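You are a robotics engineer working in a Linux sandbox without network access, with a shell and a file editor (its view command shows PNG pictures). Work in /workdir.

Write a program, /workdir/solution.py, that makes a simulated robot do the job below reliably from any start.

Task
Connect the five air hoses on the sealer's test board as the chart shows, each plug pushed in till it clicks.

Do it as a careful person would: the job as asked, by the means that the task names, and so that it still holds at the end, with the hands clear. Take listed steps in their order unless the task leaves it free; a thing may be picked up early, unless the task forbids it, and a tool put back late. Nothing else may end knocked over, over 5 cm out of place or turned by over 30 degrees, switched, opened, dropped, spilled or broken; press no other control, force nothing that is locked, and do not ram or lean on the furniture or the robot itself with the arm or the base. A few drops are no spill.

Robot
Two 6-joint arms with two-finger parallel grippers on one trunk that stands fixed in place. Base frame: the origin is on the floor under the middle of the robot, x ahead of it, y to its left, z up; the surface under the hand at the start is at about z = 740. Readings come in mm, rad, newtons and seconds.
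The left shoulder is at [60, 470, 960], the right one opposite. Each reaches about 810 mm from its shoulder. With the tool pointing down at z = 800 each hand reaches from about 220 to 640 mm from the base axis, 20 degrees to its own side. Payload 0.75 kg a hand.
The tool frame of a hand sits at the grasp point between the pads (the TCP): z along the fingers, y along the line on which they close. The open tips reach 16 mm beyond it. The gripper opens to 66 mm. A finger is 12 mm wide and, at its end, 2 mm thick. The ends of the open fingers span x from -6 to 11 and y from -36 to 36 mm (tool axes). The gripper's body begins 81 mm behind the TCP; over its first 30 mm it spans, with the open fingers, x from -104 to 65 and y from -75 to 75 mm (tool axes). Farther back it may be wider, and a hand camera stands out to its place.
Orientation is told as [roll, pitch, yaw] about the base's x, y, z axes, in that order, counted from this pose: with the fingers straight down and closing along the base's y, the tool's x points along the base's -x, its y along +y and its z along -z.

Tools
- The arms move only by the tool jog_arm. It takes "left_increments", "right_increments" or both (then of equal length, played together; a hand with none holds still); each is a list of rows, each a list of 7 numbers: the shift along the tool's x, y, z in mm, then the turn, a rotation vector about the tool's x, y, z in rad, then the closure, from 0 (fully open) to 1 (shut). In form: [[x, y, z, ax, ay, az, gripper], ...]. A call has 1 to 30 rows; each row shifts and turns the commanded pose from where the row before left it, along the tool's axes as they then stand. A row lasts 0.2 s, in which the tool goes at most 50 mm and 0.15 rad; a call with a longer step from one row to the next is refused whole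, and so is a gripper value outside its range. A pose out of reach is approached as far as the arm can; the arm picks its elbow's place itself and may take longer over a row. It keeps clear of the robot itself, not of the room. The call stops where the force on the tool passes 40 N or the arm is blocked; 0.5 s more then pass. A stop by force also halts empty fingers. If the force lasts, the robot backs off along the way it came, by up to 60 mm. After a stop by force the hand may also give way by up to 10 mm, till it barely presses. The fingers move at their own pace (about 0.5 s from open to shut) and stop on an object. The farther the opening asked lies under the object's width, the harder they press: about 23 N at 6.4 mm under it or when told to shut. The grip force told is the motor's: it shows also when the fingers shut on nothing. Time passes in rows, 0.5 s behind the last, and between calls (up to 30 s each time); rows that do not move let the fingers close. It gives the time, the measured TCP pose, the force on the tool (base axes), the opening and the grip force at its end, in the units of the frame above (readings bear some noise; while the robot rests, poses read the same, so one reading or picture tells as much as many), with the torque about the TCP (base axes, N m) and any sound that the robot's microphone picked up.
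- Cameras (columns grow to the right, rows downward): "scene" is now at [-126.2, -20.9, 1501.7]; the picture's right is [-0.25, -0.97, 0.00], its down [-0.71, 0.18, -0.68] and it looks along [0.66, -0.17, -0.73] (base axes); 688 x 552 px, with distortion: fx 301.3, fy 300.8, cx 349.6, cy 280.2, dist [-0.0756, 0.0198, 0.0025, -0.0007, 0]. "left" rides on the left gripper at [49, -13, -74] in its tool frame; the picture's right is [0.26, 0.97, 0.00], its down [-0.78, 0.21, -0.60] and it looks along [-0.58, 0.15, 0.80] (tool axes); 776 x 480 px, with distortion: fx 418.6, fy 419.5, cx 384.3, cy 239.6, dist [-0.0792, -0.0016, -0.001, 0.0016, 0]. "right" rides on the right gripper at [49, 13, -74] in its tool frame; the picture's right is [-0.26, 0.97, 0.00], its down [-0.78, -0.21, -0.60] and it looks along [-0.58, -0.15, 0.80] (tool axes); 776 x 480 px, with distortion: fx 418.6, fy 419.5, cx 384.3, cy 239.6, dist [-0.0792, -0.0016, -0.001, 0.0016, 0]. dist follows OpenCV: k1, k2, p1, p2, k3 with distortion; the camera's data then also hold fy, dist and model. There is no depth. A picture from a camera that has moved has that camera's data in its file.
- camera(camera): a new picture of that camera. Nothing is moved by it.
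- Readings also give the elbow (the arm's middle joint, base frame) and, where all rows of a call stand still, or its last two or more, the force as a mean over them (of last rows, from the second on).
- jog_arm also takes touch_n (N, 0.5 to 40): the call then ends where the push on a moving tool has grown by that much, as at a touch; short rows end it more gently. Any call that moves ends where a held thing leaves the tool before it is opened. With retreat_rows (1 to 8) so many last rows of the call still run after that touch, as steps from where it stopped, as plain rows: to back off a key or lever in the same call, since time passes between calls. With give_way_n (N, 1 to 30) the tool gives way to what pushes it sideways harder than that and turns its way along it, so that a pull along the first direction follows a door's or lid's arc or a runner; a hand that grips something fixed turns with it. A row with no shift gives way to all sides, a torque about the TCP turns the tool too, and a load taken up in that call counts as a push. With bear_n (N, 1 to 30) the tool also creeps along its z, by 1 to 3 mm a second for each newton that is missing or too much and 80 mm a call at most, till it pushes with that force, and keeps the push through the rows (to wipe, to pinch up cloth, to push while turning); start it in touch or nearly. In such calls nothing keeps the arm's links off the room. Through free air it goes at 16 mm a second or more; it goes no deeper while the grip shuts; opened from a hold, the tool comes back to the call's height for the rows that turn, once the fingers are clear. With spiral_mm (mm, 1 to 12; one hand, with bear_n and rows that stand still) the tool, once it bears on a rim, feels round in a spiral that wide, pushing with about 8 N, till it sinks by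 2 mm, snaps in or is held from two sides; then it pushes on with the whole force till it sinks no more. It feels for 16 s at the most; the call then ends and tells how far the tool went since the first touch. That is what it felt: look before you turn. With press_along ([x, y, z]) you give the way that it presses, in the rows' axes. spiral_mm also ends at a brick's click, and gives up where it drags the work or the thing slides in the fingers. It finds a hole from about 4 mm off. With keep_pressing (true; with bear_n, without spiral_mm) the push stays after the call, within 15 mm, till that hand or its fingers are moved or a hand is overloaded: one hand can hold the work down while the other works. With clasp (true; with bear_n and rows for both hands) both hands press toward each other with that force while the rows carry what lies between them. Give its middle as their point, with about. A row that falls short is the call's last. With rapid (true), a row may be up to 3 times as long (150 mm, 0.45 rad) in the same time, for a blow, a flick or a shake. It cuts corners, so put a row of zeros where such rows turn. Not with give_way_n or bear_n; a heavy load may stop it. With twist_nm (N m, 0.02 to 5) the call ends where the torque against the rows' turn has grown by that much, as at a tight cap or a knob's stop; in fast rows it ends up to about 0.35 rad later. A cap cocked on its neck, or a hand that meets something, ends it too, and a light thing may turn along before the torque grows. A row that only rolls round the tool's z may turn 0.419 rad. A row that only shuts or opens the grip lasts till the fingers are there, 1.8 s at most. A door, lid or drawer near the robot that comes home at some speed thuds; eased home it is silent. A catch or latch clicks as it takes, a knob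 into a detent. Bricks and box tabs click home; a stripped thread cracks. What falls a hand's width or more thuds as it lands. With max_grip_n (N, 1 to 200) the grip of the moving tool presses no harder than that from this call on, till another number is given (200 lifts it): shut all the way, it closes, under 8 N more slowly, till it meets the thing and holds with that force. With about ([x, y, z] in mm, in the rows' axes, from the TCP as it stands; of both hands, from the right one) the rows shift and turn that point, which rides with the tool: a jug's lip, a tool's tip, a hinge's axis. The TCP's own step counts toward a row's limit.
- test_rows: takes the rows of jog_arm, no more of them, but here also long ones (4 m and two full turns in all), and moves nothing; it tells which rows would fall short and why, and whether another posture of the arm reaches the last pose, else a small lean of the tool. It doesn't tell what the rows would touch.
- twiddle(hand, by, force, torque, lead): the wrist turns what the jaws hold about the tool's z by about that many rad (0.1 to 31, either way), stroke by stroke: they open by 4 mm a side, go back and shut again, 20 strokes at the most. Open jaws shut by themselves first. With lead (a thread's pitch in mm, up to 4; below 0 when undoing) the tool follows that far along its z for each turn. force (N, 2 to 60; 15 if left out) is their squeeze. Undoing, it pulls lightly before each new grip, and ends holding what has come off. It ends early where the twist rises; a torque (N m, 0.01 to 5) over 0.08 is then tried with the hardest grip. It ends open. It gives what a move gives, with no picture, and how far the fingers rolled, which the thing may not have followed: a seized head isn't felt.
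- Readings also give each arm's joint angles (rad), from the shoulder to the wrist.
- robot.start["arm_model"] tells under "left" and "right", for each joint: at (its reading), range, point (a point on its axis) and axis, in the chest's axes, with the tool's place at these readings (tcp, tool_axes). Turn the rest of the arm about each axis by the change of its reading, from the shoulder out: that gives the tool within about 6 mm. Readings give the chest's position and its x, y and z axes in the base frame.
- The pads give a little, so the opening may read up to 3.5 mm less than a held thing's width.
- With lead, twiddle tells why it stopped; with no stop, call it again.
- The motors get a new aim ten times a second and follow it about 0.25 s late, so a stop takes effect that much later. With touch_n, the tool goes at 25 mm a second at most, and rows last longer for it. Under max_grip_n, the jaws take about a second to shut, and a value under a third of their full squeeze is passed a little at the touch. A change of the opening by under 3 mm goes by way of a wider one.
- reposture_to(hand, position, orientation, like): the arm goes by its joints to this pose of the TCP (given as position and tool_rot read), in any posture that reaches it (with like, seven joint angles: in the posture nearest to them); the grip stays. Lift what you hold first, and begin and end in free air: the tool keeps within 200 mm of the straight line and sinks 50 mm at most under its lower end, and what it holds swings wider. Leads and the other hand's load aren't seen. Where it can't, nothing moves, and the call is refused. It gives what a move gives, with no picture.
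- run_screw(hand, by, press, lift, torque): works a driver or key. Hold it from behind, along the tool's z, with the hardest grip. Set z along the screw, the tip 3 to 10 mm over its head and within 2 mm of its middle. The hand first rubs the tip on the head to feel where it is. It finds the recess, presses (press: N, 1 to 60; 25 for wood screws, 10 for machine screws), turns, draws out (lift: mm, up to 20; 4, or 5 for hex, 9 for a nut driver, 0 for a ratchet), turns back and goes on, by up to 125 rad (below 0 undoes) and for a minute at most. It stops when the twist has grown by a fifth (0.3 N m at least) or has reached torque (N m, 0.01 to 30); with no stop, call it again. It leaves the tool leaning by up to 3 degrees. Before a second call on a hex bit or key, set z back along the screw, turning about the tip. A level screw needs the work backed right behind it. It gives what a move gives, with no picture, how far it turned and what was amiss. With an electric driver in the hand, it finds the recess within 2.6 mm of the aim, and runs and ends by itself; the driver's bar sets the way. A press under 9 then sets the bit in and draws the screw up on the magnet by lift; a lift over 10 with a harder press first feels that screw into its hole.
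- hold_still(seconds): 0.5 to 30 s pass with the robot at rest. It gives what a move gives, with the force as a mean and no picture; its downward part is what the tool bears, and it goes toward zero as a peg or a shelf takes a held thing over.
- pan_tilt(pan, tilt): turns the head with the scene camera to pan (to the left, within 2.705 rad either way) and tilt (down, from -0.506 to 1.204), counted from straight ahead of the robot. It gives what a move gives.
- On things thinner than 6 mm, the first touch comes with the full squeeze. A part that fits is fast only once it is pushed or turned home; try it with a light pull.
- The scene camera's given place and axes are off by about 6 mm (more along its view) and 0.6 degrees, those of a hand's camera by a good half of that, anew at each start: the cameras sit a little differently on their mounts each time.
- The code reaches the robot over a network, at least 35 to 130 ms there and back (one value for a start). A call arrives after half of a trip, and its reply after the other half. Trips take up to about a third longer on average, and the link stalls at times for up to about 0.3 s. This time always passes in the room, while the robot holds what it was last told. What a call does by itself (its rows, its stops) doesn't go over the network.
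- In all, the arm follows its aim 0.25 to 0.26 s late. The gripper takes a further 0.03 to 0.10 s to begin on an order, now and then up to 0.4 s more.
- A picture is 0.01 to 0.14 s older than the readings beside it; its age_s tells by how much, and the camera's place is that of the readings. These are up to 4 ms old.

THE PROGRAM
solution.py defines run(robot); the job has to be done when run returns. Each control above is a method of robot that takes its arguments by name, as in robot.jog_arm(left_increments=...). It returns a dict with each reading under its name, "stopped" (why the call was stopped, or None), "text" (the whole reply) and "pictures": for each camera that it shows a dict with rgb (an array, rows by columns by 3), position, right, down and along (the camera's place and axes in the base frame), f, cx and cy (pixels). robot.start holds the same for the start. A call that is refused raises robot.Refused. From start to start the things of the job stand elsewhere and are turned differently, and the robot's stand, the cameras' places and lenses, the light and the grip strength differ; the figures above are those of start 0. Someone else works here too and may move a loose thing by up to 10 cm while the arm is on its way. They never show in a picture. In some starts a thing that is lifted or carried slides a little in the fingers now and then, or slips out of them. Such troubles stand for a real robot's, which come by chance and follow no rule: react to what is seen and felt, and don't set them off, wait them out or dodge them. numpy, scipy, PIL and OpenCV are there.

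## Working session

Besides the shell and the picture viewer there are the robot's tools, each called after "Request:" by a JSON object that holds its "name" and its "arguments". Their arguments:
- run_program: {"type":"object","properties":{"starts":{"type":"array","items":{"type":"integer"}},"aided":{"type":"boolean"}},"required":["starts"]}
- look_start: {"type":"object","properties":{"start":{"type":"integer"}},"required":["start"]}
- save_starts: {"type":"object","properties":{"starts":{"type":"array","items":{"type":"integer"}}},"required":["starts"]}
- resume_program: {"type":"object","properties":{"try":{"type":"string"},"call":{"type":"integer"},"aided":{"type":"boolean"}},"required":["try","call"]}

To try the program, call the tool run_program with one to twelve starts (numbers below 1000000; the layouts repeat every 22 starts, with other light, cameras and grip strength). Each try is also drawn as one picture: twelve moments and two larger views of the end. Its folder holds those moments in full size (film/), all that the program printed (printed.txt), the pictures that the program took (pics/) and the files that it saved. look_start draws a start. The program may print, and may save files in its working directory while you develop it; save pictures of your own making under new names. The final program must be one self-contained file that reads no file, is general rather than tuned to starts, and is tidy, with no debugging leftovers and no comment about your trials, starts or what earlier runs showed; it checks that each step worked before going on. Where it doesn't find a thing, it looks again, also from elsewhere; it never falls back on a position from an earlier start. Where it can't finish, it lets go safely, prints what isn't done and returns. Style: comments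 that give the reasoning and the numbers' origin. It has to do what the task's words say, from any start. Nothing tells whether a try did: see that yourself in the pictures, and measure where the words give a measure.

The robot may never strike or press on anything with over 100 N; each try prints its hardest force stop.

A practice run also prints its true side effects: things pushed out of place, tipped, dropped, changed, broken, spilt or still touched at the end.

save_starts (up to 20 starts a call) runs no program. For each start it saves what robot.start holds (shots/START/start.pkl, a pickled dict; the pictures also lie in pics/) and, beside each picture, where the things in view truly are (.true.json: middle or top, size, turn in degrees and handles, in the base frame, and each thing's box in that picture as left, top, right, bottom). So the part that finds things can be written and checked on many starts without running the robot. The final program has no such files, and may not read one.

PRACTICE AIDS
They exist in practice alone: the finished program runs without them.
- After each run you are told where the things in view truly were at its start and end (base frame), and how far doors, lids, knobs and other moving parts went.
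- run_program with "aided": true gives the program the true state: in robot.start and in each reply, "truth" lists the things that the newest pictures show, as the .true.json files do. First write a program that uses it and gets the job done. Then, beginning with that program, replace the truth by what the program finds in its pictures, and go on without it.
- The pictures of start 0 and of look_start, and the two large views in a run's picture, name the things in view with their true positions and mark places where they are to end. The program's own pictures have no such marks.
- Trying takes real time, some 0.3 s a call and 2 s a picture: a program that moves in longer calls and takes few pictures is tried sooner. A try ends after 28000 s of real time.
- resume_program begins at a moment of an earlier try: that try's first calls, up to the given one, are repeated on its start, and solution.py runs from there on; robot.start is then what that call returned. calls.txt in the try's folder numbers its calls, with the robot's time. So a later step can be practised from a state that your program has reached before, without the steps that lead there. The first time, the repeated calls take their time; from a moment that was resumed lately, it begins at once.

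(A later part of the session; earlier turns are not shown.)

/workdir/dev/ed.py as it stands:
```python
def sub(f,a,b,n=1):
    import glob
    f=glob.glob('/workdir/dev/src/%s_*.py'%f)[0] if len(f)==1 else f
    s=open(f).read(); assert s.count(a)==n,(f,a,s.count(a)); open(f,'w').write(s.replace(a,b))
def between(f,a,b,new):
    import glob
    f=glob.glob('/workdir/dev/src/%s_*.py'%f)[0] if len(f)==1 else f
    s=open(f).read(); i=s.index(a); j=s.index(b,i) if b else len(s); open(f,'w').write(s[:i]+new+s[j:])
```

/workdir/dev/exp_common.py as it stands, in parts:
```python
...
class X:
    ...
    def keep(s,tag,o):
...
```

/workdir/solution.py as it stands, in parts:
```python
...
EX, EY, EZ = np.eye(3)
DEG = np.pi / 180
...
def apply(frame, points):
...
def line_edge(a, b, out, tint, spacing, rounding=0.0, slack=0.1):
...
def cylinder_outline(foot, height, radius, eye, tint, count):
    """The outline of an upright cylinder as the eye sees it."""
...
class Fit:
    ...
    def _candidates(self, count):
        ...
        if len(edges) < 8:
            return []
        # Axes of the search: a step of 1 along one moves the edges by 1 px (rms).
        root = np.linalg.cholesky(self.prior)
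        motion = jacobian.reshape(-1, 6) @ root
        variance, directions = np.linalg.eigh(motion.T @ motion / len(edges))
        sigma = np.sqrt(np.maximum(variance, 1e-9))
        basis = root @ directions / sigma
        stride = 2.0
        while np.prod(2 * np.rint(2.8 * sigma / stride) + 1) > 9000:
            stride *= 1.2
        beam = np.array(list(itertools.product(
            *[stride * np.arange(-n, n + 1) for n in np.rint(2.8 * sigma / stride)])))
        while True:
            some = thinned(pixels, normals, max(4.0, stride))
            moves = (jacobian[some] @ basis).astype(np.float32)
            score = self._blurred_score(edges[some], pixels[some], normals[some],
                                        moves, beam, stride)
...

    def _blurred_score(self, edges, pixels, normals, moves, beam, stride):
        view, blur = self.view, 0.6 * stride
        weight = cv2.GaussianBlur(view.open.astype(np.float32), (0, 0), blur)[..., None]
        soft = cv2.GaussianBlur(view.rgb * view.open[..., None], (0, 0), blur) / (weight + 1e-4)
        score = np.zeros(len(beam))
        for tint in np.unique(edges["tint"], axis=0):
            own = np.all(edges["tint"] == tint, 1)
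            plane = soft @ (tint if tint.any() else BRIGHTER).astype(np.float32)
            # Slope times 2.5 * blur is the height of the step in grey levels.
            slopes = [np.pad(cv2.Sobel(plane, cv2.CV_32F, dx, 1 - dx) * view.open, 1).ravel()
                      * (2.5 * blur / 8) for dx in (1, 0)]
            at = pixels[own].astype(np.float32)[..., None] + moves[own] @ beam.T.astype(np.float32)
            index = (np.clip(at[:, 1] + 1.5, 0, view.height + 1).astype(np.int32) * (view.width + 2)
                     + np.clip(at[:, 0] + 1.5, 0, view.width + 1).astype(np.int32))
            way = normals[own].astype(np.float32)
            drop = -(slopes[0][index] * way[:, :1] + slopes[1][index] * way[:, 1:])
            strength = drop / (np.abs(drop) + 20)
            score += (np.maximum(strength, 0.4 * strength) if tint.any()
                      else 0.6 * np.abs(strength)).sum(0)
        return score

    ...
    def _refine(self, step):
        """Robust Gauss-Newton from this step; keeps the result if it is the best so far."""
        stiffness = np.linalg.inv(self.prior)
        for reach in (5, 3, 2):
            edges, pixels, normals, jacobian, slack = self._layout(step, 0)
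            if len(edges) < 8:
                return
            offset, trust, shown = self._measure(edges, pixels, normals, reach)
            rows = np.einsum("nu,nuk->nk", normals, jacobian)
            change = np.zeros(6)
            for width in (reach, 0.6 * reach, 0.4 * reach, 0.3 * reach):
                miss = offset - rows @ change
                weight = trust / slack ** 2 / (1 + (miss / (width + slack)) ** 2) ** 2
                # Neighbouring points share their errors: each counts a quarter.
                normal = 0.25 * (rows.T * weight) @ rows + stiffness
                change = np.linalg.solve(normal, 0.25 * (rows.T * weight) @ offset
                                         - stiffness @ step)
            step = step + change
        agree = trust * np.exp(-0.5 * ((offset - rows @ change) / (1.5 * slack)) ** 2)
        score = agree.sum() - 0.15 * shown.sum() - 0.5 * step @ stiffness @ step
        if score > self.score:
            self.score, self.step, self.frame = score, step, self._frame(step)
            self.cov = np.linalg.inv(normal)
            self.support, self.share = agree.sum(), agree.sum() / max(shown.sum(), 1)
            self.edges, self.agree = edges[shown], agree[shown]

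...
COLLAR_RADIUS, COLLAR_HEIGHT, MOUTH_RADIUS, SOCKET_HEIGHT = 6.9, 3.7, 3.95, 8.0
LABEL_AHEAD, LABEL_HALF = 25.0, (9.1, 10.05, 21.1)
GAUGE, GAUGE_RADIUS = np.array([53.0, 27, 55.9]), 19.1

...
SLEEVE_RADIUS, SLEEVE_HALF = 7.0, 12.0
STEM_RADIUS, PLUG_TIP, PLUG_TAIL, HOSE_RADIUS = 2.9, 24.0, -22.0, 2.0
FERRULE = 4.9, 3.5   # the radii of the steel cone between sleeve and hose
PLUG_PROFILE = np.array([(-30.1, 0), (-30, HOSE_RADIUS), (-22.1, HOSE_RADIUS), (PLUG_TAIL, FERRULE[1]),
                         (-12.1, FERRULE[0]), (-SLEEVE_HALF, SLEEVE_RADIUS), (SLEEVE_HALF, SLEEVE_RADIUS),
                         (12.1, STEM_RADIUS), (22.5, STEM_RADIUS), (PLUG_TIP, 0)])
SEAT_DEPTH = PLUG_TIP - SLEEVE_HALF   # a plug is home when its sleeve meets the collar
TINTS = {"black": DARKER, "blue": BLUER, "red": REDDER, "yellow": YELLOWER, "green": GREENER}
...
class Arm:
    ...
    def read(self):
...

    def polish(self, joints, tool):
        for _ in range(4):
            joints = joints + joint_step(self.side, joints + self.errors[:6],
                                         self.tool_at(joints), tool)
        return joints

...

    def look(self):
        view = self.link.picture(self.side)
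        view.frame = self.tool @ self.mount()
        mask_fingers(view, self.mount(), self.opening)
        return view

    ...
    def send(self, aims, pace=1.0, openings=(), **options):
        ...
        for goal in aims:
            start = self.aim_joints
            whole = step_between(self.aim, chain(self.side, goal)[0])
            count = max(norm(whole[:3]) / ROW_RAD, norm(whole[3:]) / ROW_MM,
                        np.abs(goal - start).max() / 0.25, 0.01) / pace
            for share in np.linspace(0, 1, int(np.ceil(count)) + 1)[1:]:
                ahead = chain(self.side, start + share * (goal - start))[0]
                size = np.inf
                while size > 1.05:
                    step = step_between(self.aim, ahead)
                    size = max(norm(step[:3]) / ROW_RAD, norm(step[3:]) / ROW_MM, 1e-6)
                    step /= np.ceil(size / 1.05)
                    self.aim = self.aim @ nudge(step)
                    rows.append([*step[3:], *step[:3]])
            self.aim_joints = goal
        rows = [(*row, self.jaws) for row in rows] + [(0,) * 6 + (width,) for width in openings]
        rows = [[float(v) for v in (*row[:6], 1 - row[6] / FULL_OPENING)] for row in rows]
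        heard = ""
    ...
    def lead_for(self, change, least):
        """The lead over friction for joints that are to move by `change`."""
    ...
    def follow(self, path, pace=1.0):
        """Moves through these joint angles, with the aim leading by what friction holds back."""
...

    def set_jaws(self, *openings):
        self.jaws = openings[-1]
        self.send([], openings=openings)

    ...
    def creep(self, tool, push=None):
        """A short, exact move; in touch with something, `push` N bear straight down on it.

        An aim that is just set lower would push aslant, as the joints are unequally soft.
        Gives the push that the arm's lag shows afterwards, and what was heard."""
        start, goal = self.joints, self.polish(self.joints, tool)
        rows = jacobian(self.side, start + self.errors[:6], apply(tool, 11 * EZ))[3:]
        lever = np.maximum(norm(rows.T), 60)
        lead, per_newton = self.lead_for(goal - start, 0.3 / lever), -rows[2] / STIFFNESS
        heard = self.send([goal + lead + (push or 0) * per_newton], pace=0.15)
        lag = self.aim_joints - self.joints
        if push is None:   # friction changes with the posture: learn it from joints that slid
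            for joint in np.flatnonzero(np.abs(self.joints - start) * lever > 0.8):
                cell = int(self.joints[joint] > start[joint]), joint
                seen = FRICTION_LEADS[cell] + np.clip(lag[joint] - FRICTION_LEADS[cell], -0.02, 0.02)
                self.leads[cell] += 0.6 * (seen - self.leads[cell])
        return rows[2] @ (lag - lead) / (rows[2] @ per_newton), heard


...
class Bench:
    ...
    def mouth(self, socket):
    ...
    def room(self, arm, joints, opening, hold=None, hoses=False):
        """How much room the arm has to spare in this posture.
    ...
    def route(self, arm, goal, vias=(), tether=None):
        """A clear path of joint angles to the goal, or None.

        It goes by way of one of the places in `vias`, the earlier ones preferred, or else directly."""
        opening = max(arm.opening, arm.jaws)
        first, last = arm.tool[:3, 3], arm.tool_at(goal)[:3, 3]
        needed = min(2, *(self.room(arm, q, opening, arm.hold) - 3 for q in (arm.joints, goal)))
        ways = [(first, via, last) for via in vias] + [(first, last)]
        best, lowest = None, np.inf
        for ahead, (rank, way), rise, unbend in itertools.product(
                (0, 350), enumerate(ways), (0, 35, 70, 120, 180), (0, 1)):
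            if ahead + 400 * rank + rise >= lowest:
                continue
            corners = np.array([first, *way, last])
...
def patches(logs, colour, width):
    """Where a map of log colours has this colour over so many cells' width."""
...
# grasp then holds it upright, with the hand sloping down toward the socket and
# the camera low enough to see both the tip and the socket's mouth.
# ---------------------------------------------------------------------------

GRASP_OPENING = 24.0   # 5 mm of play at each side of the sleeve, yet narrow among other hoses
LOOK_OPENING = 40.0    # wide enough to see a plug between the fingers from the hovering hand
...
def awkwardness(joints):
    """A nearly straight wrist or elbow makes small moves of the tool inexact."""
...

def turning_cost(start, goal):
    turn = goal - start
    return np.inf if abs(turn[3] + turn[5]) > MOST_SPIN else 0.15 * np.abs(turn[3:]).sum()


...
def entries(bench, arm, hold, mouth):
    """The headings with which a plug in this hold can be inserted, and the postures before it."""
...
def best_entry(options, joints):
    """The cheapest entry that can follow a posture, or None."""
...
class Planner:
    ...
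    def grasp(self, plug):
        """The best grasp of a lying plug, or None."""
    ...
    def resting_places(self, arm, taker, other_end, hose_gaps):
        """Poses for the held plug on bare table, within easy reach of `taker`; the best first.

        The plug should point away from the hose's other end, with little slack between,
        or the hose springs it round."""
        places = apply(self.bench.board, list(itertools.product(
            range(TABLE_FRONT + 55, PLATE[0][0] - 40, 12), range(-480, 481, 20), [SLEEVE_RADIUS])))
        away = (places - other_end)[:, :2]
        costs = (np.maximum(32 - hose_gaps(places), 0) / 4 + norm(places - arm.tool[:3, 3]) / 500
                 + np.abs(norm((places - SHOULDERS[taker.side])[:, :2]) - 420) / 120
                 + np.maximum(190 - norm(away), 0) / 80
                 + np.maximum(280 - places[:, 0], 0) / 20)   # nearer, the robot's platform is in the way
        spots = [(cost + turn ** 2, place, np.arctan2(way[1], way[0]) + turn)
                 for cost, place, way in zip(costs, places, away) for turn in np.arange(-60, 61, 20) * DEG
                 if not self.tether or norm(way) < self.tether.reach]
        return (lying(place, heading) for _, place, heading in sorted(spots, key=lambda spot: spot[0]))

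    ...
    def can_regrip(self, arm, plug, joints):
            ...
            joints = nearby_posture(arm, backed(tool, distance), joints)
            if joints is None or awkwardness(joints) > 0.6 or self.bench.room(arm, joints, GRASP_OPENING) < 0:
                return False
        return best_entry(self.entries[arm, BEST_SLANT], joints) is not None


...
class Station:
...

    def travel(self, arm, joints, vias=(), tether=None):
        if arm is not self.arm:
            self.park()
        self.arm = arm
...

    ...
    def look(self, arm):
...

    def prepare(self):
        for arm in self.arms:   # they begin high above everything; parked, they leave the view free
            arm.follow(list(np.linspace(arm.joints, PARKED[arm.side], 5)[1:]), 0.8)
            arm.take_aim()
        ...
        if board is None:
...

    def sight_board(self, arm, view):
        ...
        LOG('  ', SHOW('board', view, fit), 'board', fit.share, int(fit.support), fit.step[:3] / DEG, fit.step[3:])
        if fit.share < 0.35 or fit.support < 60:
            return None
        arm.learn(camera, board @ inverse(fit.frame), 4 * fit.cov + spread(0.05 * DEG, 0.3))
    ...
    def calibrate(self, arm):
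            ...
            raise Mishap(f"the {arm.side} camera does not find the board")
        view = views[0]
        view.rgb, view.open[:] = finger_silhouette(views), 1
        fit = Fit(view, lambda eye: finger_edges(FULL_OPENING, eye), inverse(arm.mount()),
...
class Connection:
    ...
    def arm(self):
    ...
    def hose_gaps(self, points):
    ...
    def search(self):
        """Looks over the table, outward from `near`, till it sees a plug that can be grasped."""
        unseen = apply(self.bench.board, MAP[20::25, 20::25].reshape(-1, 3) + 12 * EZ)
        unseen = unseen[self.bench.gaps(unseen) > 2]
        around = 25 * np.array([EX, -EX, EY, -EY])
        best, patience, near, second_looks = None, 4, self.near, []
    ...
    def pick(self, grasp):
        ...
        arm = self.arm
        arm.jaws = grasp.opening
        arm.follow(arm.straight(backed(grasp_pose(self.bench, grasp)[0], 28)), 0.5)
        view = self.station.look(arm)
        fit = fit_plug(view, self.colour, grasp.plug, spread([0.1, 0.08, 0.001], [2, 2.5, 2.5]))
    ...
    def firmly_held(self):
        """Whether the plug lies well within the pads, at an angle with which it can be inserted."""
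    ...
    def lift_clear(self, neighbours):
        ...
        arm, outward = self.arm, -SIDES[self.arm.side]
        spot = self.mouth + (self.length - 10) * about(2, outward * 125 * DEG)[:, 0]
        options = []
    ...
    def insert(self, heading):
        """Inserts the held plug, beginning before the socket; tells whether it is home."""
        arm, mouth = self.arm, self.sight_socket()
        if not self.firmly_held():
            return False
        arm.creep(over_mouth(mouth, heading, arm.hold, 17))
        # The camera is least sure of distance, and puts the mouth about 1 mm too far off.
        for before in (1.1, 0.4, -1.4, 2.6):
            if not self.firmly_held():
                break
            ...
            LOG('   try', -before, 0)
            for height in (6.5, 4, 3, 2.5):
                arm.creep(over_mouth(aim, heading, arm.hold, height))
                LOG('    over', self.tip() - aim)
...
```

```bash
cd /workdir; python dev/final.py >/dev/null; cp solution.py tmp/before_comments.py; cp -r dev/src dev/src_bak5; python - <<'E'
import sys; sys.path.insert(0,'dev')
from ed import *
sub('b','''        stride = 2.0
        while np.prod''','''        stride = 2.0   # the first grid spans 2.8 deviations, as finely as 9000 poses allow
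        while np.prod''')
sub('b','''    def _blurred_score(self, edges, pixels, normals, moves, beam, stride):
''','''    def _blurred_score(self, edges, pixels, normals, moves, beam, stride):
        """How well each pose of the beam meets edges in the picture, blurred to suit the stride."""
''')
sub('b','''        score = agree.sum() - 0.15''','''        # About 15 % of the points agree by chance, wherever the shape is put.
        score = agree.sum() - 0.15''')
sub('e','''    def set_jaws(self, *openings):
''','''    def set_jaws(self, *openings):
        """Takes the fingers through these openings; `jaws` is the one that later rows keep."""
''')
sub('e','''    def polish(self, joints, tool):
''','''    def polish(self, joints, tool):
        """The joint angles, near the given ones, that give this pose exactly."""
''')
sub('e','''    def look(self):
''','''    def look(self):
        """A picture from the hand's camera, placed by the calibration."""
''')
sub('e','''                while size > 1.05:
''','''                while size > 1.05:   # even steps of the joints may still make a row too long
''')
sub('e','''        lead, per_newton = self.lead_for(''','''        # A joint gets its whole lead when it has to move the fingertips by 0.3 mm or more.
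        lead, per_newton = self.lead_for(''')
sub('f','''        It goes by way of one of the places in `vias`, the earlier ones preferred, or else directly."""
''','''        It goes by way of one of the places in `vias`, the earlier ones preferred, or else directly.
        Costs count as mm of detour; passing within 10 mm of a thing or 25 mm of a hose adds to them."""
''')
sub('h','''# the camera low enough to see both the tip and the socket's mouth.
''','''# the camera low enough to see both the tip and the socket's mouth.
#
# Costs only rank the choices: 1 is a slight drawback, 3 is worth an extra grasp.
''')
sub('h','''def turning_cost(start, goal):
''','''def turning_cost(start, goal):
    """The cost of turning the wrist between two postures with a plug in the fingers."""
''')
sub('h','''        The plug should point away from the hose's other end, with little slack between,
        or the hose springs it round."""
''','''        The plug should point away from the hose's other end, with little slack between,
        or the hose springs it round.  Other hoses should be over 32 mm off (half the open
        jaws), and the shoulder about 420 mm (the middle of its reach)."""
''')
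sub('h','''            if joints is None or awkwardness(joints) > 0.6 or self.bench.room(arm, joints, GRASP_OPENING) < 0:
''','''            if (joints is None or awkwardness(joints) > 0.6
                    or self.bench.room(arm, joints, GRASP_OPENING) < 0):
''')
sub('i','''    def travel(self, arm, joints, vias=(), tether=None):
''','''    def travel(self, arm, joints, vias=(), tether=None):
        """Like reach, but the other arm is parked first."""
''')
sub('i','''    def prepare(self):
''','''    def prepare(self):
        """Finds the board, if need be with the head turned elsewhere, and calibrates both arms."""
''')
sub('i','''        if fit.share < 0.35 or fit.support < 60:
''','''        if fit.share < 0.35 or fit.support < 60:   # no better than chance, or too little of it in view
''')
sub('i','''        view = views[0]
''','''        # The fingers' outline tells where the camera sits on the hand.
        view = views[0]
''')
sub('i','''        """Looks over the table, outward from `near`, till it sees a plug that can be grasped."""
''','''        """Looks over the table, outward from `near`, till it sees a plug that can be grasped.

        If that one is doubtful or awkward, up to three more views may show a better one."""
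''')
sub('i','''        arm.jaws = grasp.opening
        arm.follow(''','''        arm.jaws = grasp.opening
        # 28 mm back, the fingertips are still a centimetre above the plug.
        arm.follow(''')
sub('i','''        spot = self.mouth + (self.length - 10)''','''        # A hose's length from the socket, to the front and the arm's own side, the table is bare.
        spot = self.mouth + (self.length - 10)''')
sub('i','''        # The camera is least sure of distance, and puts the mouth about 1 mm too far off.
''','''        # The camera is least sure of distance, and puts the mouth about 1 mm too far off.
        # If the tip meets the rim, it is tried farther and nearer.
''')
sub('i','''            for height in (6.5, 4, 3, 2.5):
''','''            for height in (6.5, 4, 3, 2.5):   # each step down mends what friction left of the last
''')
E
python dev/final.py; python - <<'E'
import ast
def d(f):
    t=ast.parse(open(f).read())
    for n in ast.walk(t):
        if isinstance(n,(ast.FunctionDef,ast.ClassDef,ast.Module)) and ast.get_docstring(n): n.body=n.body[1:]
    return ast.dump(t)
print('same code:',d('solution.py')==d('tmp/before_comments.py'))
E
awk 'length>105{print FNR": "$0}' solution.py; head -26 solution.py; grep -n -i 'trial\|start \|starts\|earlier run\|debug\|truth\|open(' solution.py
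```

```text
unused: ['_', '__init__']
1990 lines; longest 110 ; over 105: 13
same code: True
442:                          (-12.1, FERRULE[0]), (-SLEEVE_HALF, SLEEVE_RADIUS), (SLEEVE_HALF, SLEEVE_RADIUS),
457:     parts += [line_edge(sign * FERRULE[0] * across - 12.5 * EZ, sign * FERRULE[1] * across + PLUG_TAIL * EZ,
469:     edges = np.concatenate(parts + [cylinder_outline(-half * EZ, 2 * half, radius, eye, TINTS[colour], 40)])
1068:     """The colours of other hoses that show right beside a held plug, as thick as if they were as near."""
1072:     return {colour for colour in set(TINTS) - {"black", own_colour} if patches(logs, colour, 4).sum() > 15}
1146:     if colour == "black" and fit.support and fit.striking:   # on the black plate only its steel has edges
1415:             cost += SLANTS[slant] + 6 * abs(lean) + sum(old.slant == slant for old in self.tried_at(plug))
1437:                  for cost, place, way in zip(costs, places, away) for turn in np.arange(-60, 61, 20) * DEG
1540:         """Opens the fingers and draws the hand back this way (tool axes), both as far as there is room."""
1698:                     doubt += 2 * (self.hose_gaps(apply(fit.pose, np.outer(range(-70, 20, 5), EZ))).min() < 12)
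1847:         return self.firmly_held() and best_entry(entries(self.bench, arm, arm.hold, self.mouth), arm.joints)
1878:         for heading in np.array([90, 75, 60]) * DEG:   # side-on, the hand is farthest from the table's edge
1941:             if on_rim or push > MOST_PUSH or depth > SEAT_DEPTH + 4 or arm.opening < 9 or "snap" in heard:
"""Connects the five air hoses on the sealer's test board as its chart shows.

1. The head camera finds the board.  The arms' readings are off by degrees, so each arm
   then calibrates itself by looking at the board with its hand's camera.
2. For each socket in CHART (the printed chart, copied line by line) a hand's camera finds
   a loose plug of that colour.  It is looked at twice more on the way down, and grasped.
3. The first plug of a hose is lifted high, to draw the hose out from among the others.
   A plug that lies awkwardly is set down and tipped in the fingers, or left for the other arm.
4. The plug's tip and the socket's mouth are measured in one picture.  The plug is pushed in
   with a limited force till it clicks, and tried with a light pull.

A step that does not work raises Mishap; the hand is then emptied and the plug sought anew.
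"""

import itertools
from collections import namedtuple

import cv2
import numpy as np
from scipy.spatial.transform import Rotation

# ---------------------------------------------------------------------------
# Geometry.  Lengths are in mm, angles in rad; a pose is a 4 x 4 matrix.
# ---------------------------------------------------------------------------

EX, EY, EZ = np.eye(3)
425:        half_width = LABEL_HALF[1 if name.startswith("valve") else 2]
639:                    if key.startswith(self.side + "_")}
723:            start = self.aim_joints
728:                ahead = chain(self.side, start + share * (goal - start))[0]
773:        path = [self.joints if start is None else start]
788:        rows = jacobian(self.side, start + self.errors[:6], apply(tool, 11 * EZ))[3:]
```

```bash
cd /workdir; python - <<'E'
import sys; sys.path.insert(0,'dev')
from ed import *
sub('i',"# A hose's length from the socket, to the front and the arm's own side, the table is bare.","# That place is a hose's length from the socket, off the board, on the arm's own side.")
sub('i','''                    doubt += 2 * (self.hose_gaps(apply(fit.pose, np.outer(range(-70, 20, 5), EZ))).min() < 12)
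''','''                    neck = apply(fit.pose, np.outer(range(-70, 20, 5), EZ))
                    doubt += 2 * (self.hose_gaps(neck).min() < 12)
''')
sub('i','''        return self.firmly_held() and best_entry(entries(self.bench, arm, arm.hold, self.mouth), arm.joints)
''','''        if not self.firmly_held():
            return None
        return best_entry(entries(self.bench, arm, arm.hold, self.mouth), arm.joints)
''')
sub('i','''        for heading in np.array([90, 75, 60]) * DEG:   # side-on, the hand is farthest from the table's edge
''','''        # Side-on is best: the hand is then farthest from the table's edge, should the plug slip.
        for heading in np.array([90, 75, 60]) * DEG:
''')
sub('c','''    parts += [line_edge(sign * FERRULE[0] * across - 12.5 * EZ, sign * FERRULE[1] * across + PLUG_TAIL * EZ,
                        sign * across, steel_tint, 1.0, slack=0.2) for sign in (1, -1)]
''','''    parts += [line_edge(FERRULE[0] * side - 12.5 * EZ, FERRULE[1] * side + PLUG_TAIL * EZ,
                        side, steel_tint, 1.0, slack=0.2) for side in (across, -across)]
''')
sub('c','''    edges = np.concatenate(parts + [cylinder_outline(-half * EZ, 2 * half, radius, eye, TINTS[colour], 40)])
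''','''    parts.append(cylinder_outline(-half * EZ, 2 * half, radius, eye, TINTS[colour], 40))
    edges = np.concatenate(parts)
''')
sub('c','''PLUG_PROFILE = np.array([(-30.1, 0), (-30, HOSE_RADIUS), (-22.1, HOSE_RADIUS), (PLUG_TAIL, FERRULE[1]),
                         (-12.1, FERRULE[0]), (-SLEEVE_HALF, SLEEVE_RADIUS), (SLEEVE_HALF, SLEEVE_RADIUS),
                         (12.1, STEM_RADIUS), (22.5, STEM_RADIUS), (PLUG_TIP, 0)])
''','''PLUG_PROFILE = np.array([   # z and radius
    (-30.1, 0), (-30, HOSE_RADIUS), (-22.1, HOSE_RADIUS), (PLUG_TAIL, FERRULE[1]),
    (-12.1, FERRULE[0]), (-SLEEVE_HALF, SLEEVE_RADIUS), (SLEEVE_HALF, SLEEVE_RADIUS),
    (12.1, STEM_RADIUS), (22.5, STEM_RADIUS), (PLUG_TIP, 0)])
''')
sub('c','''LABEL_AHEAD, LABEL_HALF = 25.0, (9.1, 10.05, 21.1)
''','''LABEL_AHEAD = 25.0                # a white label lies this far before each socket
LABEL_HALF = 9.1, 10.05, 21.1     # half its depth, and half its width at a valve and elsewhere
''')
sub('g','''    return {colour for colour in set(TINTS) - {"black", own_colour} if patches(logs, colour, 4).sum() > 15}
''','''    return {colour for colour in set(TINTS) - {"black", own_colour}
            if patches(logs, colour, 4).sum() > 15}
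''')
sub('g','''    if colour == "black" and fit.support and fit.striking:   # on the black plate only its steel has edges
''','''    # On the black plate, only the steel of a black plug has edges.
    if colour == "black" and fit.support and fit.striking:
''')
E
python dev/final.py; python -c "import solution; print(solution.PARKED)"; md5sum solution.py
```

```text
unused: ['_', '__init__']
1999 lines; longest 107 ; over 105: 5
{'left': array([-0.        , -0.21124434,  1.96983248, -0.        ,  1.38300452,
       -0.        ]), 'right': array([ 0.        , -0.21124434,  1.96983248,  0.        ,  1.38300452,
        0.        ])}
8aaa711a821b368194e8009b14ac21f1  solution.py
```

```bash
python -c "
import random; random.seed(5)
for r in range(2):
    L=[22*random.randrange(10,45000)+k for k in range(22)]; print(L[:11]); print(L[11:])"
```

```text
[898304, 368501, 517134, 940305, 764416, 42025, 671556, 359289, 935910, 74985, 226368]
[163449, 536262, 676513, 355732, 549201, 784206, 147241, 827724, 359719, 19138, 312707]
[588676, 403173, 262726, 561707, 230322, 103933, 200294, 891139, 890458, 641573, 182896]
[190883, 2784, 7889, 302206, 310897, 239354, 240257, 417336, 452449, 286988, 777677]
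```

Request:
{"name": "run_program", "arguments": {"starts": [898304,368501,517134,940305,764416,42025,671556,359289,935910,74985,226368]}}

```text
start 898304: the program ran to its end; ended at 678 s after 443 calls; force stops 0; side effects: none; picture: runs/021_start898304/film.png
truly, at the start (base frame, mm): black air hose middle [381.0, -165.0, 744.0]; black hose plug middle [376.0, -17.0, 747.0], turned 117.0 degrees; black hose plug middle [386.0, -313.0, 747.0], turned 102.0 degrees; blue air hose middle [338.0, 79.0, 743.0]; blue hose plug middle [357.0, 256.0, 747.0], turned 94.0 degrees; blue hose plug middle [319.0, -98.0, 747.0], turned 117.0 degrees; red air hose middle [295.0, -382.0, 743.0]; red hose plug middle [283.0, -204.0, 747.0], turned 112.0 degrees; red hose plug middle [307.0, -560.0, 747.0], turned 114.0 degrees; yellow air hose middle [288.0, 145.0, 743.0]; yellow hose plug middle [316.0, 321.0, 747.0], turned 105.0 degrees; yellow hose plug middle [260.0, -31.0, 747.0], turned 92.0 degrees; green air hose middle [354.0, -409.0, 743.0]; green hose plug middle [339.0, -232.0, 747.0], turned 109.0 degrees; green hose plug middle [368.0, -587.0, 747.0], turned 112.0 degrees; air line chart middle [760.0, -200.0, 873.0], turned -91.0 degrees
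truly, at the end (base frame, mm): black air hose middle [558.0, -130.0, 873.0]; black hose plug middle [495.0, -130.0, 797.0], turned -3.0 degrees; black hose plug middle [595.0, -160.0, 803.0], turned -102.0 degrees; blue air hose middle [560.0, -3.0, 882.0]; blue hose plug middle [570.0, 50.0, 803.0], turned 21.0 degrees; blue hose plug middle [495.0, -50.0, 797.0], turned 171.0 degrees; red air hose middle [519.0, -14.0, 835.0]; red hose plug middle [495.0, -90.0, 797.0], turned -4.0 degrees; red hose plug middle [569.0, 100.0, 803.0], turned -164.0 degrees; yellow air hose middle [557.0, -258.0, 871.0]; yellow hose plug middle [570.0, -360.0, 803.0], turned 17.0 degrees; yellow hose plug middle [494.0, -170.0, 797.0], turned 180.0 degrees; green air hose middle [566.0, -252.0, 877.0]; green hose plug middle [495.0, -210.0, 797.0], turned -2.0 degrees; green hose plug middle [570.0, -310.0, 803.0], turned -159.0 degrees
All five hoses are connected.

start 368501: the program ran to its end; ended at 669 s after 439 calls; force stops 0; side effects: none; picture: runs/021_start368501/film.png
truly, at the start (base frame, mm): black air hose middle [340.0, -129.0, 744.0]; black hose plug middle [333.0, 19.0, 747.0], turned 118.0 degrees; black hose plug middle [347.0, -277.0, 747.0], turned 103.0 degrees; blue air hose middle [308.0, 158.0, 743.0]; blue hose plug middle [323.0, 336.0, 747.0], turned 95.0 degrees; blue hose plug middle [292.0, -19.0, 747.0], turned 118.0 degrees; red air hose middle [306.0, -397.0, 743.0]; red hose plug middle [303.0, -219.0, 747.0], turned 109.0 degrees; red hose plug middle [310.0, -575.0, 747.0], turned 111.0 degrees; yellow air hose middle [253.0, 160.0, 743.0]; yellow hose plug middle [275.0, 337.0, 747.0], turned 107.0 degrees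; yellow hose plug middle [230.0, -16.0, 747.0], turned 94.0 degrees; green air hose middle [235.0, -295.0, 743.0]; green hose plug middle [257.0, -119.0, 747.0], turned 97.0 degrees; air line chart middle [740.0, -137.0, 873.0], turned -94.0 degrees
truly, at the end (base frame, mm): black air hose middle [506.0, -83.0, 874.0]; black hose plug middle [445.0, -80.0, 797.0], turned 3.0 degrees; black hose plug middle [545.0, -110.0, 803.0], turned -123.0 degrees; blue air hose middle [513.0, 44.0, 880.0]; blue hose plug middle [519.0, 100.0, 803.0], turned -15.0 degrees; blue hose plug middle [445.0, 0.0, 797.0], turned -178.0 degrees; red air hose middle [473.0, 35.0, 843.0]; red hose plug middle [520.0, 150.0, 803.0], turned 27.0 degrees; red hose plug middle [445.0, -40.0, 797.0], turned -178.0 degrees; yellow air hose middle [508.0, -207.0, 869.0]; yellow hose plug middle [520.0, -310.0, 803.0], turned 35.0 degrees; yellow hose plug middle [445.0, -120.0, 797.0], turned 163.0 degrees; green air hose middle [518.0, -207.0, 876.0]; green hose plug middle [445.0, -160.0, 797.0], turned 14.0 degrees; green hose plug middle [520.0, -260.0, 803.0], turned 131.0 degrees
All five hoses are connected.

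start 517134: the program ran to its end; ended at 714 s after 467 calls; force stops 0; side effects: none; picture: runs/021_start517134/film.png
truly, at the start (base frame, mm): black air hose middle [381.0, -53.0, 744.0]; black hose plug middle [389.0, 95.0, 747.0], turned 112.0 degrees; black hose plug middle [372.0, -201.0, 747.0], turned 97.0 degrees; blue air hose middle [328.0, 119.0, 743.0]; blue hose plug middle [338.0, 297.0, 747.0], turned 96.0 degrees; blue hose plug middle [318.0, -58.0, 747.0], turned 120.0 degrees; red air hose middle [289.0, -312.0, 743.0]; red hose plug middle [298.0, -134.0, 747.0], turned 105.0 degrees; red hose plug middle [281.0, -490.0, 747.0], turned 107.0 degrees; yellow air hose middle [386.0, 165.0, 743.0]; yellow hose plug middle [412.0, 341.0, 747.0], turned 105.0 degrees; yellow hose plug middle [359.0, -11.0, 747.0], turned 93.0 degrees; green air hose middle [347.0, -285.0, 743.0]; green hose plug middle [350.0, -107.0, 747.0], turned 103.0 degrees; green hose plug middle [344.0, -463.0, 747.0], turned 106.0 degrees; air line chart middle [797.0, -160.0, 873.0], turned -85.0 degrees
truly, at the end (base frame, mm): black air hose middle [557.0, -67.0, 866.0]; black hose plug middle [595.0, -110.0, 803.0], turned 131.0 degrees; black hose plug middle [495.0, -80.0, 797.0], turned -177.0 degrees; blue air hose middle [560.0, 46.0, 883.0]; blue hose plug middle [570.0, 100.0, 803.0], turned 7.0 degrees; blue hose plug middle [495.0, 0.0, 797.0], turned 178.0 degrees; red air hose middle [522.0, 38.0, 836.0]; red hose plug middle [570.0, 150.0, 803.0], turned 71.0 degrees; red hose plug middle [495.0, -40.0, 797.0], turned 177.0 degrees; yellow air hose middle [557.0, -208.0, 871.0]; yellow hose plug middle [570.0, -310.0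, 803.0], turned 17.0 degrees; yellow hose plug middle [495.0, -120.0, 797.0], turned -179.0 degrees; green air hose middle [567.0, -200.0, 876.0]; green hose plug middle [495.0, -160.0, 797.0], turned -3.0 degrees; green hose plug middle [570.0, -260.0, 803.0], turned 163.0 degrees
All five hoses are connected.

start 940305: the program ran to its end; ended at 860 s after 614 calls; force stops 0; side effects: none; picture: runs/021_start940305/film.png
truly, at the start (base frame, mm): black air hose middle [340.0, 88.0, 744.0]; black hose plug middle [356.0, 235.0, 747.0], turned 109.0 degrees; black hose plug middle [324.0, -59.0, 747.0], turned 94.0 degrees; blue air hose middle [284.0, 217.0, 743.0]; blue hose plug middle [293.0, 395.0, 747.0], turned 97.0 degrees; blue hose plug middle [276.0, 39.0, 747.0], turned 120.0 degrees; red air hose middle [304.0, -298.0, 743.0]; red hose plug middle [233.0, -135.0, 747.0], turned 164.0 degrees; red hose plug middle [365.0, -465.0, 747.0], turned 142.0 degrees; yellow air hose middle [230.0, 213.0, 743.0]; yellow hose plug middle [228.0, 391.0, 747.0], turned 114.0 degrees; yellow hose plug middle [231.0, 35.0, 747.0], turned 102.0 degrees; green air hose middle [257.0, -215.0, 743.0]; green hose plug middle [249.0, -37.0, 747.0], turned 109.0 degrees; green hose plug middle [265.0, -393.0, 747.0], turned 109.0 degrees; air line chart middle [711.0, 122.0, 873.0], turned -89.0 degrees
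truly, at the end (base frame, mm): black air hose middle [504.0, 17.0, 876.0]; black hose plug middle [545.0, -9.0, 803.0], turned 66.0 degrees; black hose plug middle [445.0, 20.0, 797.0], turned 179.0 degrees; blue air hose middle [523.0, 139.0, 871.0]; blue hose plug middle [520.0, 200.0, 803.0], turned -19.0 degrees; blue hose plug middle [445.0, 100.0, 797.0], turned -177.0 degrees; red air hose middle [500.0, 162.0, 849.0]; red hose plug middle [445.0, 60.0, 797.0], turned -58.0 degrees; red hose plug middle [520.0, 250.0, 803.0], turned -156.0 degrees; yellow air hose middle [506.0, -107.0, 871.0]; yellow hose plug middle [519.0, -210.0, 803.0], turned 39.0 degrees; yellow hose plug middle [445.0, -20.0, 797.0], turned 162.0 degrees; green air hose middle [516.0, -101.0, 877.0]; green hose plug middle [445.0, -60.0, 797.0], turned 13.0 degrees; green hose plug middle [520.0, -160.0, 803.0], turned -157.0 degrees
All five hoses are connected.

start 764416: the program ran to its end; ended at 680 s after 431 calls; force stops 0; side effects: none; picture: runs/021_start764416/film.png
truly, at the start (base frame, mm): black air hose middle [391.0, -66.0, 744.0]; black hose plug middle [408.0, 81.0, 747.0], turned 108.0 degrees; black hose plug middle [373.0, -213.0, 747.0], turned 93.0 degrees; blue air hose middle [379.0, 178.0, 743.0]; blue hose plug middle [379.0, 356.0, 747.0], turned 100.0 degrees; blue hose plug middle [379.0, 0.0, 747.0], turned 123.0 degrees; red air hose middle [268.0, -297.0, 743.0]; red hose plug middle [258.0, -120.0, 747.0], turned 111.0 degrees; red hose plug middle [278.0, -475.0, 747.0], turned 113.0 degrees; yellow air hose middle [315.0, 117.0, 743.0]; yellow hose plug middle [293.0, 294.0, 747.0], turned 121.0 degrees; yellow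 hose plug middle [336.0, -59.0, 747.0], turned 108.0 degrees; green air hose middle [324.0, -204.0, 743.0]; green hose plug middle [301.0, -28.0, 747.0], turned 112.0 degrees; green hose plug middle [348.0, -380.0, 747.0], turned 114.0 degrees
truly, at the end (base frame, mm): black air hose middle [558.0, -73.0, 870.0]; black hose plug middle [495.0, -80.0, 797.0], turned -4.0 degrees; black hose plug middle [595.0, -109.0, 803.0], turned -88.0 degrees; blue air hose middle [563.0, 43.0, 881.0]; blue hose plug middle [570.0, 100.0, 803.0], turned 10.0 degrees; blue hose plug middle [495.0, 0.0, 797.0], turned 178.0 degrees; red air hose middle [523.0, 38.0, 836.0]; red hose plug middle [570.0, 150.0, 803.0], turned 82.0 degrees; red hose plug middle [495.0, -40.0, 797.0], turned -177.0 degrees; yellow air hose middle [558.0, -207.0, 870.0]; yellow hose plug middle [570.0, -310.0, 803.0], turned 20.0 degrees; yellow hose plug middle [495.0, -120.0, 797.0], turned 180.0 degrees; green air hose middle [567.0, -205.0, 877.0]; green hose plug middle [495.0, -160.0, 797.0], turned -3.0 degrees; green hose plug middle [570.0, -260.0, 803.0], turned -156.0 degrees
All five hoses are connected.

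start 42025: the program ran to its end; ended at 699 s after 435 calls; force stops 0; side effects: none; picture: runs/021_start42025/film.png
truly, at the start (base frame, mm): black air hose middle [380.0, -47.0, 745.0]; black hose plug middle [352.0, 98.0, 752.0], turned 18.0 degrees; black hose plug middle [398.0, -194.0, 747.0], turned 140.0 degrees; blue air hose middle [402.0, 200.0, 743.0]; blue hose plug middle [442.0, 372.0, 747.0], turned -11.0 degrees; blue hose plug middle [314.0, 53.0, 748.0], turned 125.0 degrees; red air hose middle [372.0, -225.0, 743.0]; red hose plug middle [346.0, -49.0, 747.0], turned 116.0 degrees; red hose plug middle [399.0, -401.0, 747.0], turned 118.0 degrees; yellow air hose middle [287.0, 87.0, 743.0]; yellow hose plug middle [304.0, 264.0, 747.0], turned 109.0 degrees; yellow hose plug middle [270.0, -90.0, 747.0], turned 96.0 degrees; green air hose middle [347.0, -303.0, 743.0]; green hose plug middle [311.0, -129.0, 747.0], turned 116.0 degrees; green hose plug middle [383.0, -477.0, 747.0], turned 118.0 degrees
truly, at the end (base frame, mm): black air hose middle [556.0, -69.0, 866.0]; black hose plug middle [595.0, -110.0, 803.0], turned 127.0 degrees; black hose plug middle [495.0, -80.0, 797.0], turned -179.0 degrees; blue air hose middle [561.0, 40.0, 882.0]; blue hose plug middle [570.0, 100.0, 803.0], turned 14.0 degrees; blue hose plug middle [495.0, 0.0, 797.0], turned 178.0 degrees; red air hose middle [523.0, 38.0, 836.0]; red hose plug middle [570.0, 150.0, 803.0], turned 90.0 degrees; red hose plug middle [495.0, -40.0, 797.0], turned -179.0 degrees; yellow air hose middle [557.0, -205.0, 871.0]; yellow hose plug middle [570.0, -310.0, 803.0], turned 20.0 degrees; yellow hose plug middle [495.0, -120.0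, 797.0], turned -180.0 degrees; green air hose middle [566.0, -201.0, 878.0]; green hose plug middle [495.0, -160.0, 797.0], turned 0.0 degrees; green hose plug middle [570.0, -260.0, 803.0], turned -173.0 degrees
All five hoses are connected.

start 671556: the program ran to its end; ended at 686 s after 433 calls; force stops 0; side effects: none; picture: runs/021_start671556/film.png
truly, at the start (base frame, mm): black air hose middle [337.0, 51.0, 744.0]; black hose plug middle [335.0, 199.0, 747.0], turned 116.0 degrees; black hose plug middle [339.0, -97.0, 747.0], turned 101.0 degrees; blue air hose middle [302.0, 267.0, 743.0]; blue hose plug middle [299.0, 445.0, 747.0], turned 100.0 degrees; blue hose plug middle [304.0, 89.0, 747.0], turned 124.0 degrees; red air hose middle [225.0, -235.0, 743.0]; red hose plug middle [232.0, -413.0, 747.0], turned 112.0 degrees; yellow air hose middle [239.0, 268.0, 743.0]; yellow hose plug middle [232.0, 446.0, 747.0], turned 116.0 degrees; yellow hose plug middle [246.0, 90.0, 747.0], turned 104.0 degrees; green air hose middle [307.0, -222.0, 743.0]; green hose plug middle [267.0, -49.0, 747.0], turned 117.0 degrees; green hose plug middle [348.0, -396.0, 747.0], turned 120.0 degrees; air line chart middle [725.0, 74.0, 873.0], turned -91.0 degrees
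truly, at the end (base frame, mm): black air hose middle [506.0, 27.0, 870.0]; black hose plug middle [545.0, -10.0, 803.0], turned 120.0 degrees; black hose plug middle [445.0, 20.0, 797.0], turned -177.0 degrees; blue air hose middle [517.0, 140.0, 876.0]; blue hose plug middle [520.0, 200.0, 803.0], turned -20.0 degrees; blue hose plug middle [445.0, 100.0, 797.0], turned -176.0 degrees; red air hose middle [507.0, 146.0, 870.0]; red hose plug middle [445.0, 60.0, 797.0], turned 18.0 degrees; red hose plug middle [519.0, 250.0, 803.0], turned 129.0 degrees; yellow air hose middle [508.0, -107.0, 872.0]; yellow hose plug middle [521.0, -210.0, 803.0], turned 39.0 degrees; yellow hose plug middle [445.0, -20.0, 797.0], turned 162.0 degrees; green air hose middle [516.0, -105.0, 878.0]; green hose plug middle [445.0, -60.0, 797.0], turned -2.0 degrees; green hose plug middle [520.0, -160.0, 803.0], turned -163.0 degrees
All five hoses are connected.

start 359289: the program ran to its end; ended at 685 s after 426 calls; force stops 0; side effects: none; picture: runs/021_start359289/film.png
truly, at the start (base frame, mm): black air hose middle [340.0, 21.0, 744.0]; black hose plug middle [334.0, 169.0, 747.0], turned 118.0 degrees; black hose plug middle [346.0, -127.0, 747.0], turned 102.0 degrees; blue air hose middle [310.0, 284.0, 743.0]; blue hose plug middle [330.0, 461.0, 747.0], turned 93.0 degrees; blue hose plug middle [290.0, 107.0, 747.0], turned 116.0 degrees; red air hose middle [259.0, -231.0, 743.0]; red hose plug middle [235.0, -54.0, 747.0], turned 116.0 degrees; red hose plug middle [282.0, -407.0, 747.0], turned 117.0 degrees; yellow air hose middle [241.0, 228.0, 743.0]; yellow hose plug middle [244.0, 406.0, 747.0], turned 113.0 degrees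; yellow hose plug middle [237.0, 50.0, 747.0], turned 100.0 degrees; green air hose middle [284.0, -142.0, 743.0]; green hose plug middle [315.0, 33.0, 747.0], turned 81.0 degrees; green hose plug middle [251.0, -317.0, 747.0], turned -168.0 degrees; air line chart middle [740.0, 67.0, 873.0], turned -95.0 degrees
truly, at the end (base frame, mm): black air hose middle [505.0, 86.0, 859.0]; black hose plug middle [545.0, 40.0, 803.0], turned 159.0 degrees; black hose plug middle [445.0, 70.0, 797.0], turned -171.0 degrees; blue air hose middle [518.0, 194.0, 875.0]; blue hose plug middle [520.0, 250.0, 803.0], turned -2.0 degrees; blue hose plug middle [445.0, 150.0, 797.0], turned -176.0 degrees; red air hose middle [508.0, 196.0, 870.0]; red hose plug middle [445.0, 110.0, 797.0], turned 20.0 degrees; red hose plug middle [520.0, 300.0, 803.0], turned 128.0 degrees; yellow air hose middle [503.0, -59.0, 874.0]; yellow hose plug middle [520.0, -160.0, 803.0], turned 37.0 degrees; yellow hose plug middle [445.0, 30.0, 797.0], turned 162.0 degrees; green air hose middle [514.0, -56.0, 881.0]; green hose plug middle [445.0, -10.0, 797.0], turned -2.0 degrees; green hose plug middle [520.0, -110.0, 803.0], turned 177.0 degrees
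All five hoses are connected.

start 935910: the program ran to its end; ended at 638 s after 421 calls; force stops 0; side effects: none; picture: runs/021_start935910/film.png
truly, at the start (base frame, mm): black air hose middle [483.0, -72.0, 749.0]; black hose plug middle [562.0, 51.0, 755.0], turned 142.0 degrees; black hose plug middle [431.0, -210.0, 747.0], turned -17.0 degrees; blue air hose middle [414.0, 70.0, 743.0]; blue hose plug middle [429.0, 247.0, 747.0], turned 102.0 degrees; blue hose plug middle [401.0, -107.0, 747.0], turned 119.0 degrees; red air hose middle [315.0, -352.0, 743.0]; red hose plug middle [314.0, -174.0, 747.0], turned 108.0 degrees; red hose plug middle [317.0, -530.0, 747.0], turned 110.0 degrees; yellow air hose middle [352.0, 146.0, 743.0]; yellow hose plug middle [358.0, 324.0, 747.0], turned 112.0 degrees; yellow hose plug middle [347.0, -32.0, 747.0], turned 100.0 degrees; green air hose middle [405.0, -355.0, 743.0]; green hose plug middle [367.0, -181.0, 747.0], turned 117.0 degrees; green hose plug middle [444.0, -529.0, 747.0], turned 119.0 degrees
truly, at the end (base frame, mm): black air hose middle [607.0, -125.0, 871.0]; black hose plug middle [645.0, -160.0, 803.0], turned 63.0 degrees; black hose plug middle [545.0, -130.0, 797.0], turned -130.0 degrees; blue air hose middle [611.0, -8.0, 882.0]; blue hose plug middle [619.0, 50.0, 803.0], turned -29.0 degrees; blue hose plug middle [545.0, -50.0, 797.0], turned 174.0 degrees; red air hose middle [569.0, -11.0, 831.0]; red hose plug middle [545.0, -90.0, 797.0], turned -1.0 degrees; red hose plug middle [620.0, 100.0, 803.0], turned -164.0 degrees; yellow air hose middle [607.0, -260.0, 871.0]; yellow hose plug middle [620.0, -360.0, 803.0], turned -1.0 degrees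; yellow hose plug middle [545.0, -170.0, 797.0], turned -170.0 degrees; green air hose middle [617.0, -250.0, 877.0]; green hose plug middle [545.0, -210.0, 797.0], turned 0.0 degrees; green hose plug middle [620.0, -310.0, 803.0], turned 175.0 degrees
All five hoses are connected.

start 74985: the program ran to its end; ended at 698 s after 433 calls; force stops 0; side effects: none; picture: runs/021_start74985/film.png
truly, at the start (base frame, mm): black air hose middle [320.0, -9.0, 744.0]; black hose plug middle [327.0, 139.0, 747.0], turned -3.0 degrees; black hose plug middle [301.0, -155.0, 747.0], turned 171.0 degrees; blue air hose middle [327.0, 200.0, 743.0]; blue hose plug middle [357.0, 375.0, 747.0], turned 89.0 degrees; blue hose plug middle [298.0, 24.0, 747.0], turned 115.0 degrees; red air hose middle [229.0, -237.0, 743.0]; red hose plug middle [235.0, -59.0, 747.0], turned 94.0 degrees; red hose plug middle [221.0, -415.0, 747.0], turned 108.0 degrees; yellow air hose middle [257.0, 262.0, 743.0]; yellow hose plug middle [286.0, 438.0, 747.0], turned 104.0 degrees; yellow hose plug middle [228.0, 86.0, 747.0], turned 92.0 degrees; green air hose middle [325.0, -221.0, 750.0]; green hose plug middle [257.0, -57.0, 748.0], turned -145.0 degrees; green hose plug middle [367.0, -393.0, 747.0], turned 7.0 degrees
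truly, at the end (base frame, mm): black air hose middle [507.0, -28.0, 872.0]; black hose plug middle [445.0, -30.0, 797.0], turned 35.0 degrees; black hose plug middle [545.0, -60.0, 803.0], turned -124.0 degrees; blue air hose middle [518.0, 78.0, 867.0]; blue hose plug middle [445.0, 50.0, 797.0], turned -17.0 degrees; blue hose plug middle [520.0, 150.0, 803.0], turned 93.0 degrees; red air hose middle [508.0, 96.0, 868.0]; red hose plug middle [445.0, 10.0, 797.0], turned 17.0 degrees; red hose plug middle [520.0, 200.0, 803.0], turned 108.0 degrees; yellow air hose middle [479.0, -149.0, 847.0]; yellow hose plug middle [445.0, -70.0, 797.0], turned -12.0 degrees; yellow hose plug middle [520.0, -260.0, 803.0], turned 178.0 degrees; green air hose middle [520.0, -138.0, 868.0]; green hose plug middle [520.0, -210.0, 803.0], turned 39.0 degrees; green hose plug middle [445.0, -110.0, 797.0], turned -127.0 degrees
All five hoses are connected.

start 226368: the program ran to its end; ended at 684 s after 431 calls; force stops 0; side effects: none; picture: runs/021_start226368/film.png
truly, at the start (base frame, mm): black air hose middle [344.0, -85.0, 744.0]; black hose plug middle [348.0, 63.0, 747.0], turned 113.0 degrees; black hose plug middle [339.0, -233.0, 747.0], turned 98.0 degrees; blue air hose middle [299.0, 263.0, 745.0]; blue hose plug middle [292.0, 441.0, 747.0], turned 3.0 degrees; blue hose plug middle [295.0, 85.0, 747.0], turned 178.0 degrees; red air hose middle [233.0, -279.0, 743.0]; red hose plug middle [249.0, -456.0, 747.0], turned 115.0 degrees; yellow air hose middle [290.0, 244.0, 743.0]; yellow hose plug middle [339.0, 415.0, 747.0], turned 117.0 degrees; yellow hose plug middle [239.0, 74.0, 747.0], turned 99.0 degrees; green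 air hose middle [305.0, -227.0, 743.0]; green hose plug middle [284.0, -50.0, 747.0], turned 111.0 degrees; green hose plug middle [326.0, -403.0, 747.0], turned 114.0 degrees
truly, at the end (base frame, mm): black air hose middle [507.0, -37.0, 875.0]; black hose plug middle [445.0, -30.0, 797.0], turned -1.0 degrees; black hose plug middle [545.0, -60.0, 803.0], turned -137.0 degrees; blue air hose middle [516.0, 97.0, 878.0]; blue hose plug middle [520.0, 150.0, 803.0], turned 36.0 degrees; blue hose plug middle [445.0, 50.0, 797.0], turned 143.0 degrees; red air hose middle [507.0, 95.0, 871.0]; red hose plug middle [445.0, 10.0, 797.0], turned 35.0 degrees; red hose plug middle [520.0, 200.0, 803.0], turned 110.0 degrees; yellow air hose middle [478.0, -148.0, 844.0]; yellow hose plug middle [445.0, -70.0, 797.0], turned -12.0 degrees; yellow hose plug middle [520.0, -260.0, 803.0], turned 162.0 degrees; green air hose middle [512.0, -153.0, 882.0]; green hose plug middle [445.0, -110.0, 797.0], turned 0.0 degrees; green hose plug middle [520.0, -210.0, 803.0], turned 169.0 degrees
All five hoses are connected.
```

```bash
cd /workdir; grep -n '^==\|MISS' runs/020_start91/log.txt; awk '/^== red valve/{p=1} /^== red kicker/{p=0} p' runs/020_start91/log.txt | grep -v 'over\|firm\|travel' | cut -c1-130; head -3 runs/021_start940305/calls.txt | cut -c1-200; grep -n -i 'snap\|thud' runs/021_start940305/calls.txt | cut -c1-120 | head -20; ls runs/021_start940305/pics | wc -l;  ls runs/021_start940305/pics | head -4
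```

```text
36:== black valve P 68.9
73:== black regulator OUT 127.9
109:== blue valve A 176.5
148:== blue kicker UP 235.7
182:== green valve D 283.6
221:== green gate OPEN 342.8
251:   MISS depth 0.04
266:   MISS depth 0.28
279:   MISS depth 0.03
298:== red valve B 427.5
341:== red kicker DOWN 502.5
390:== yellow valve C 580.8
442:== yellow gate SHUT 666.6
== red valve B 427.5
  d073 search [271.  19.] [(([ 219., -141.,  748.]), ([-0.1,  1. ,  0.1]), (0.71))]
  d074 search [ 272. -431.] [(([ 350., -466.,  748.]), ([ 0.7, -0.8,  0.1]), (0.7))]
  d075 search [ 197. -244.] [(([ 218., -142.,  747.]), ([-0.1,  1. ,  0. ]), (0.68))]
  d076 search [ 235. -394.] [(([ 350., -465.,  746.]), ([ 0.7, -0.8, -0. ]), (0.63))]
 pick right red [ 350.2 -465.7  747.8] [ 0.7 -0.8  0.1] slant 57.0 lean 0.0 along -2 24.0 cost 4.85
   d077 plug 0.71 True [ 349.6 -464.9  748.3] [ 37.4 -43.4   0.3]
   d078 close 0.72 True [ 349.9 -465.1  748.9] [ 37.5 -43.3   1.3]
   down  [ 4.9  0.4 13.7] [ 5.3  0.  12.6] [-3.1, -0.4, 4.2]
   shut 12.6 30.9 [-2.6, -0.9, 3.7]
   d079 held 0.71 True w 12.6 [ 5.1  0.2 13.2] 56.55
   d080 held 0.77 True w 12.6 [ 5.1  0.2 13.1] 56.88
 top [ 268.7 -103.9 1072. ] [-0.  1.] [ 270.9 -183.1  786. ] set() set() d081
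 carry valve B 10.0 1.74
   d082 board 0.44 244 [0.  0.  0.1] [-0.   0.2  0. ]
   d082 held 0.64 True w 12.6 [ 4.9  0.2 13.5] 57.49
   d083 board 0.4 196 [-0.  0.  0.] [ 0.2  0.  -0.1]
   d083 held 0.61 True w 12.6 [ 5.  -0.  13.5] 57.63
   try -1.1 0
    push [0.  0.5 2.2] 0.87 12.6 
    push [-0.6  0.1 -1.5] 1.3 12.6 
    push [-0.7  0.1 -3.8] 2.21 12.6 
    push [-0.7  0.2 -6.4] 3.0 12.6 
    push [-0.7  0.1 -7.2] 4.41 12.6 
    push [-0.5  0.3 -7.9] 5.82 12.6 
    push [-0.3  0.4 -8.8] 7.21 12.6 
    push [ -0.5   0.2 -12.4] 7.65 12.6 snap
    stop [ -0.3   0.3 -12.5]
    pull 0.05
IN valve B d084
1 0.1 s camera
2 0.1 s camera
3 3.1 s jog_arm
230
000_left.json
000_left.png
000_right.json
000_right.png
```

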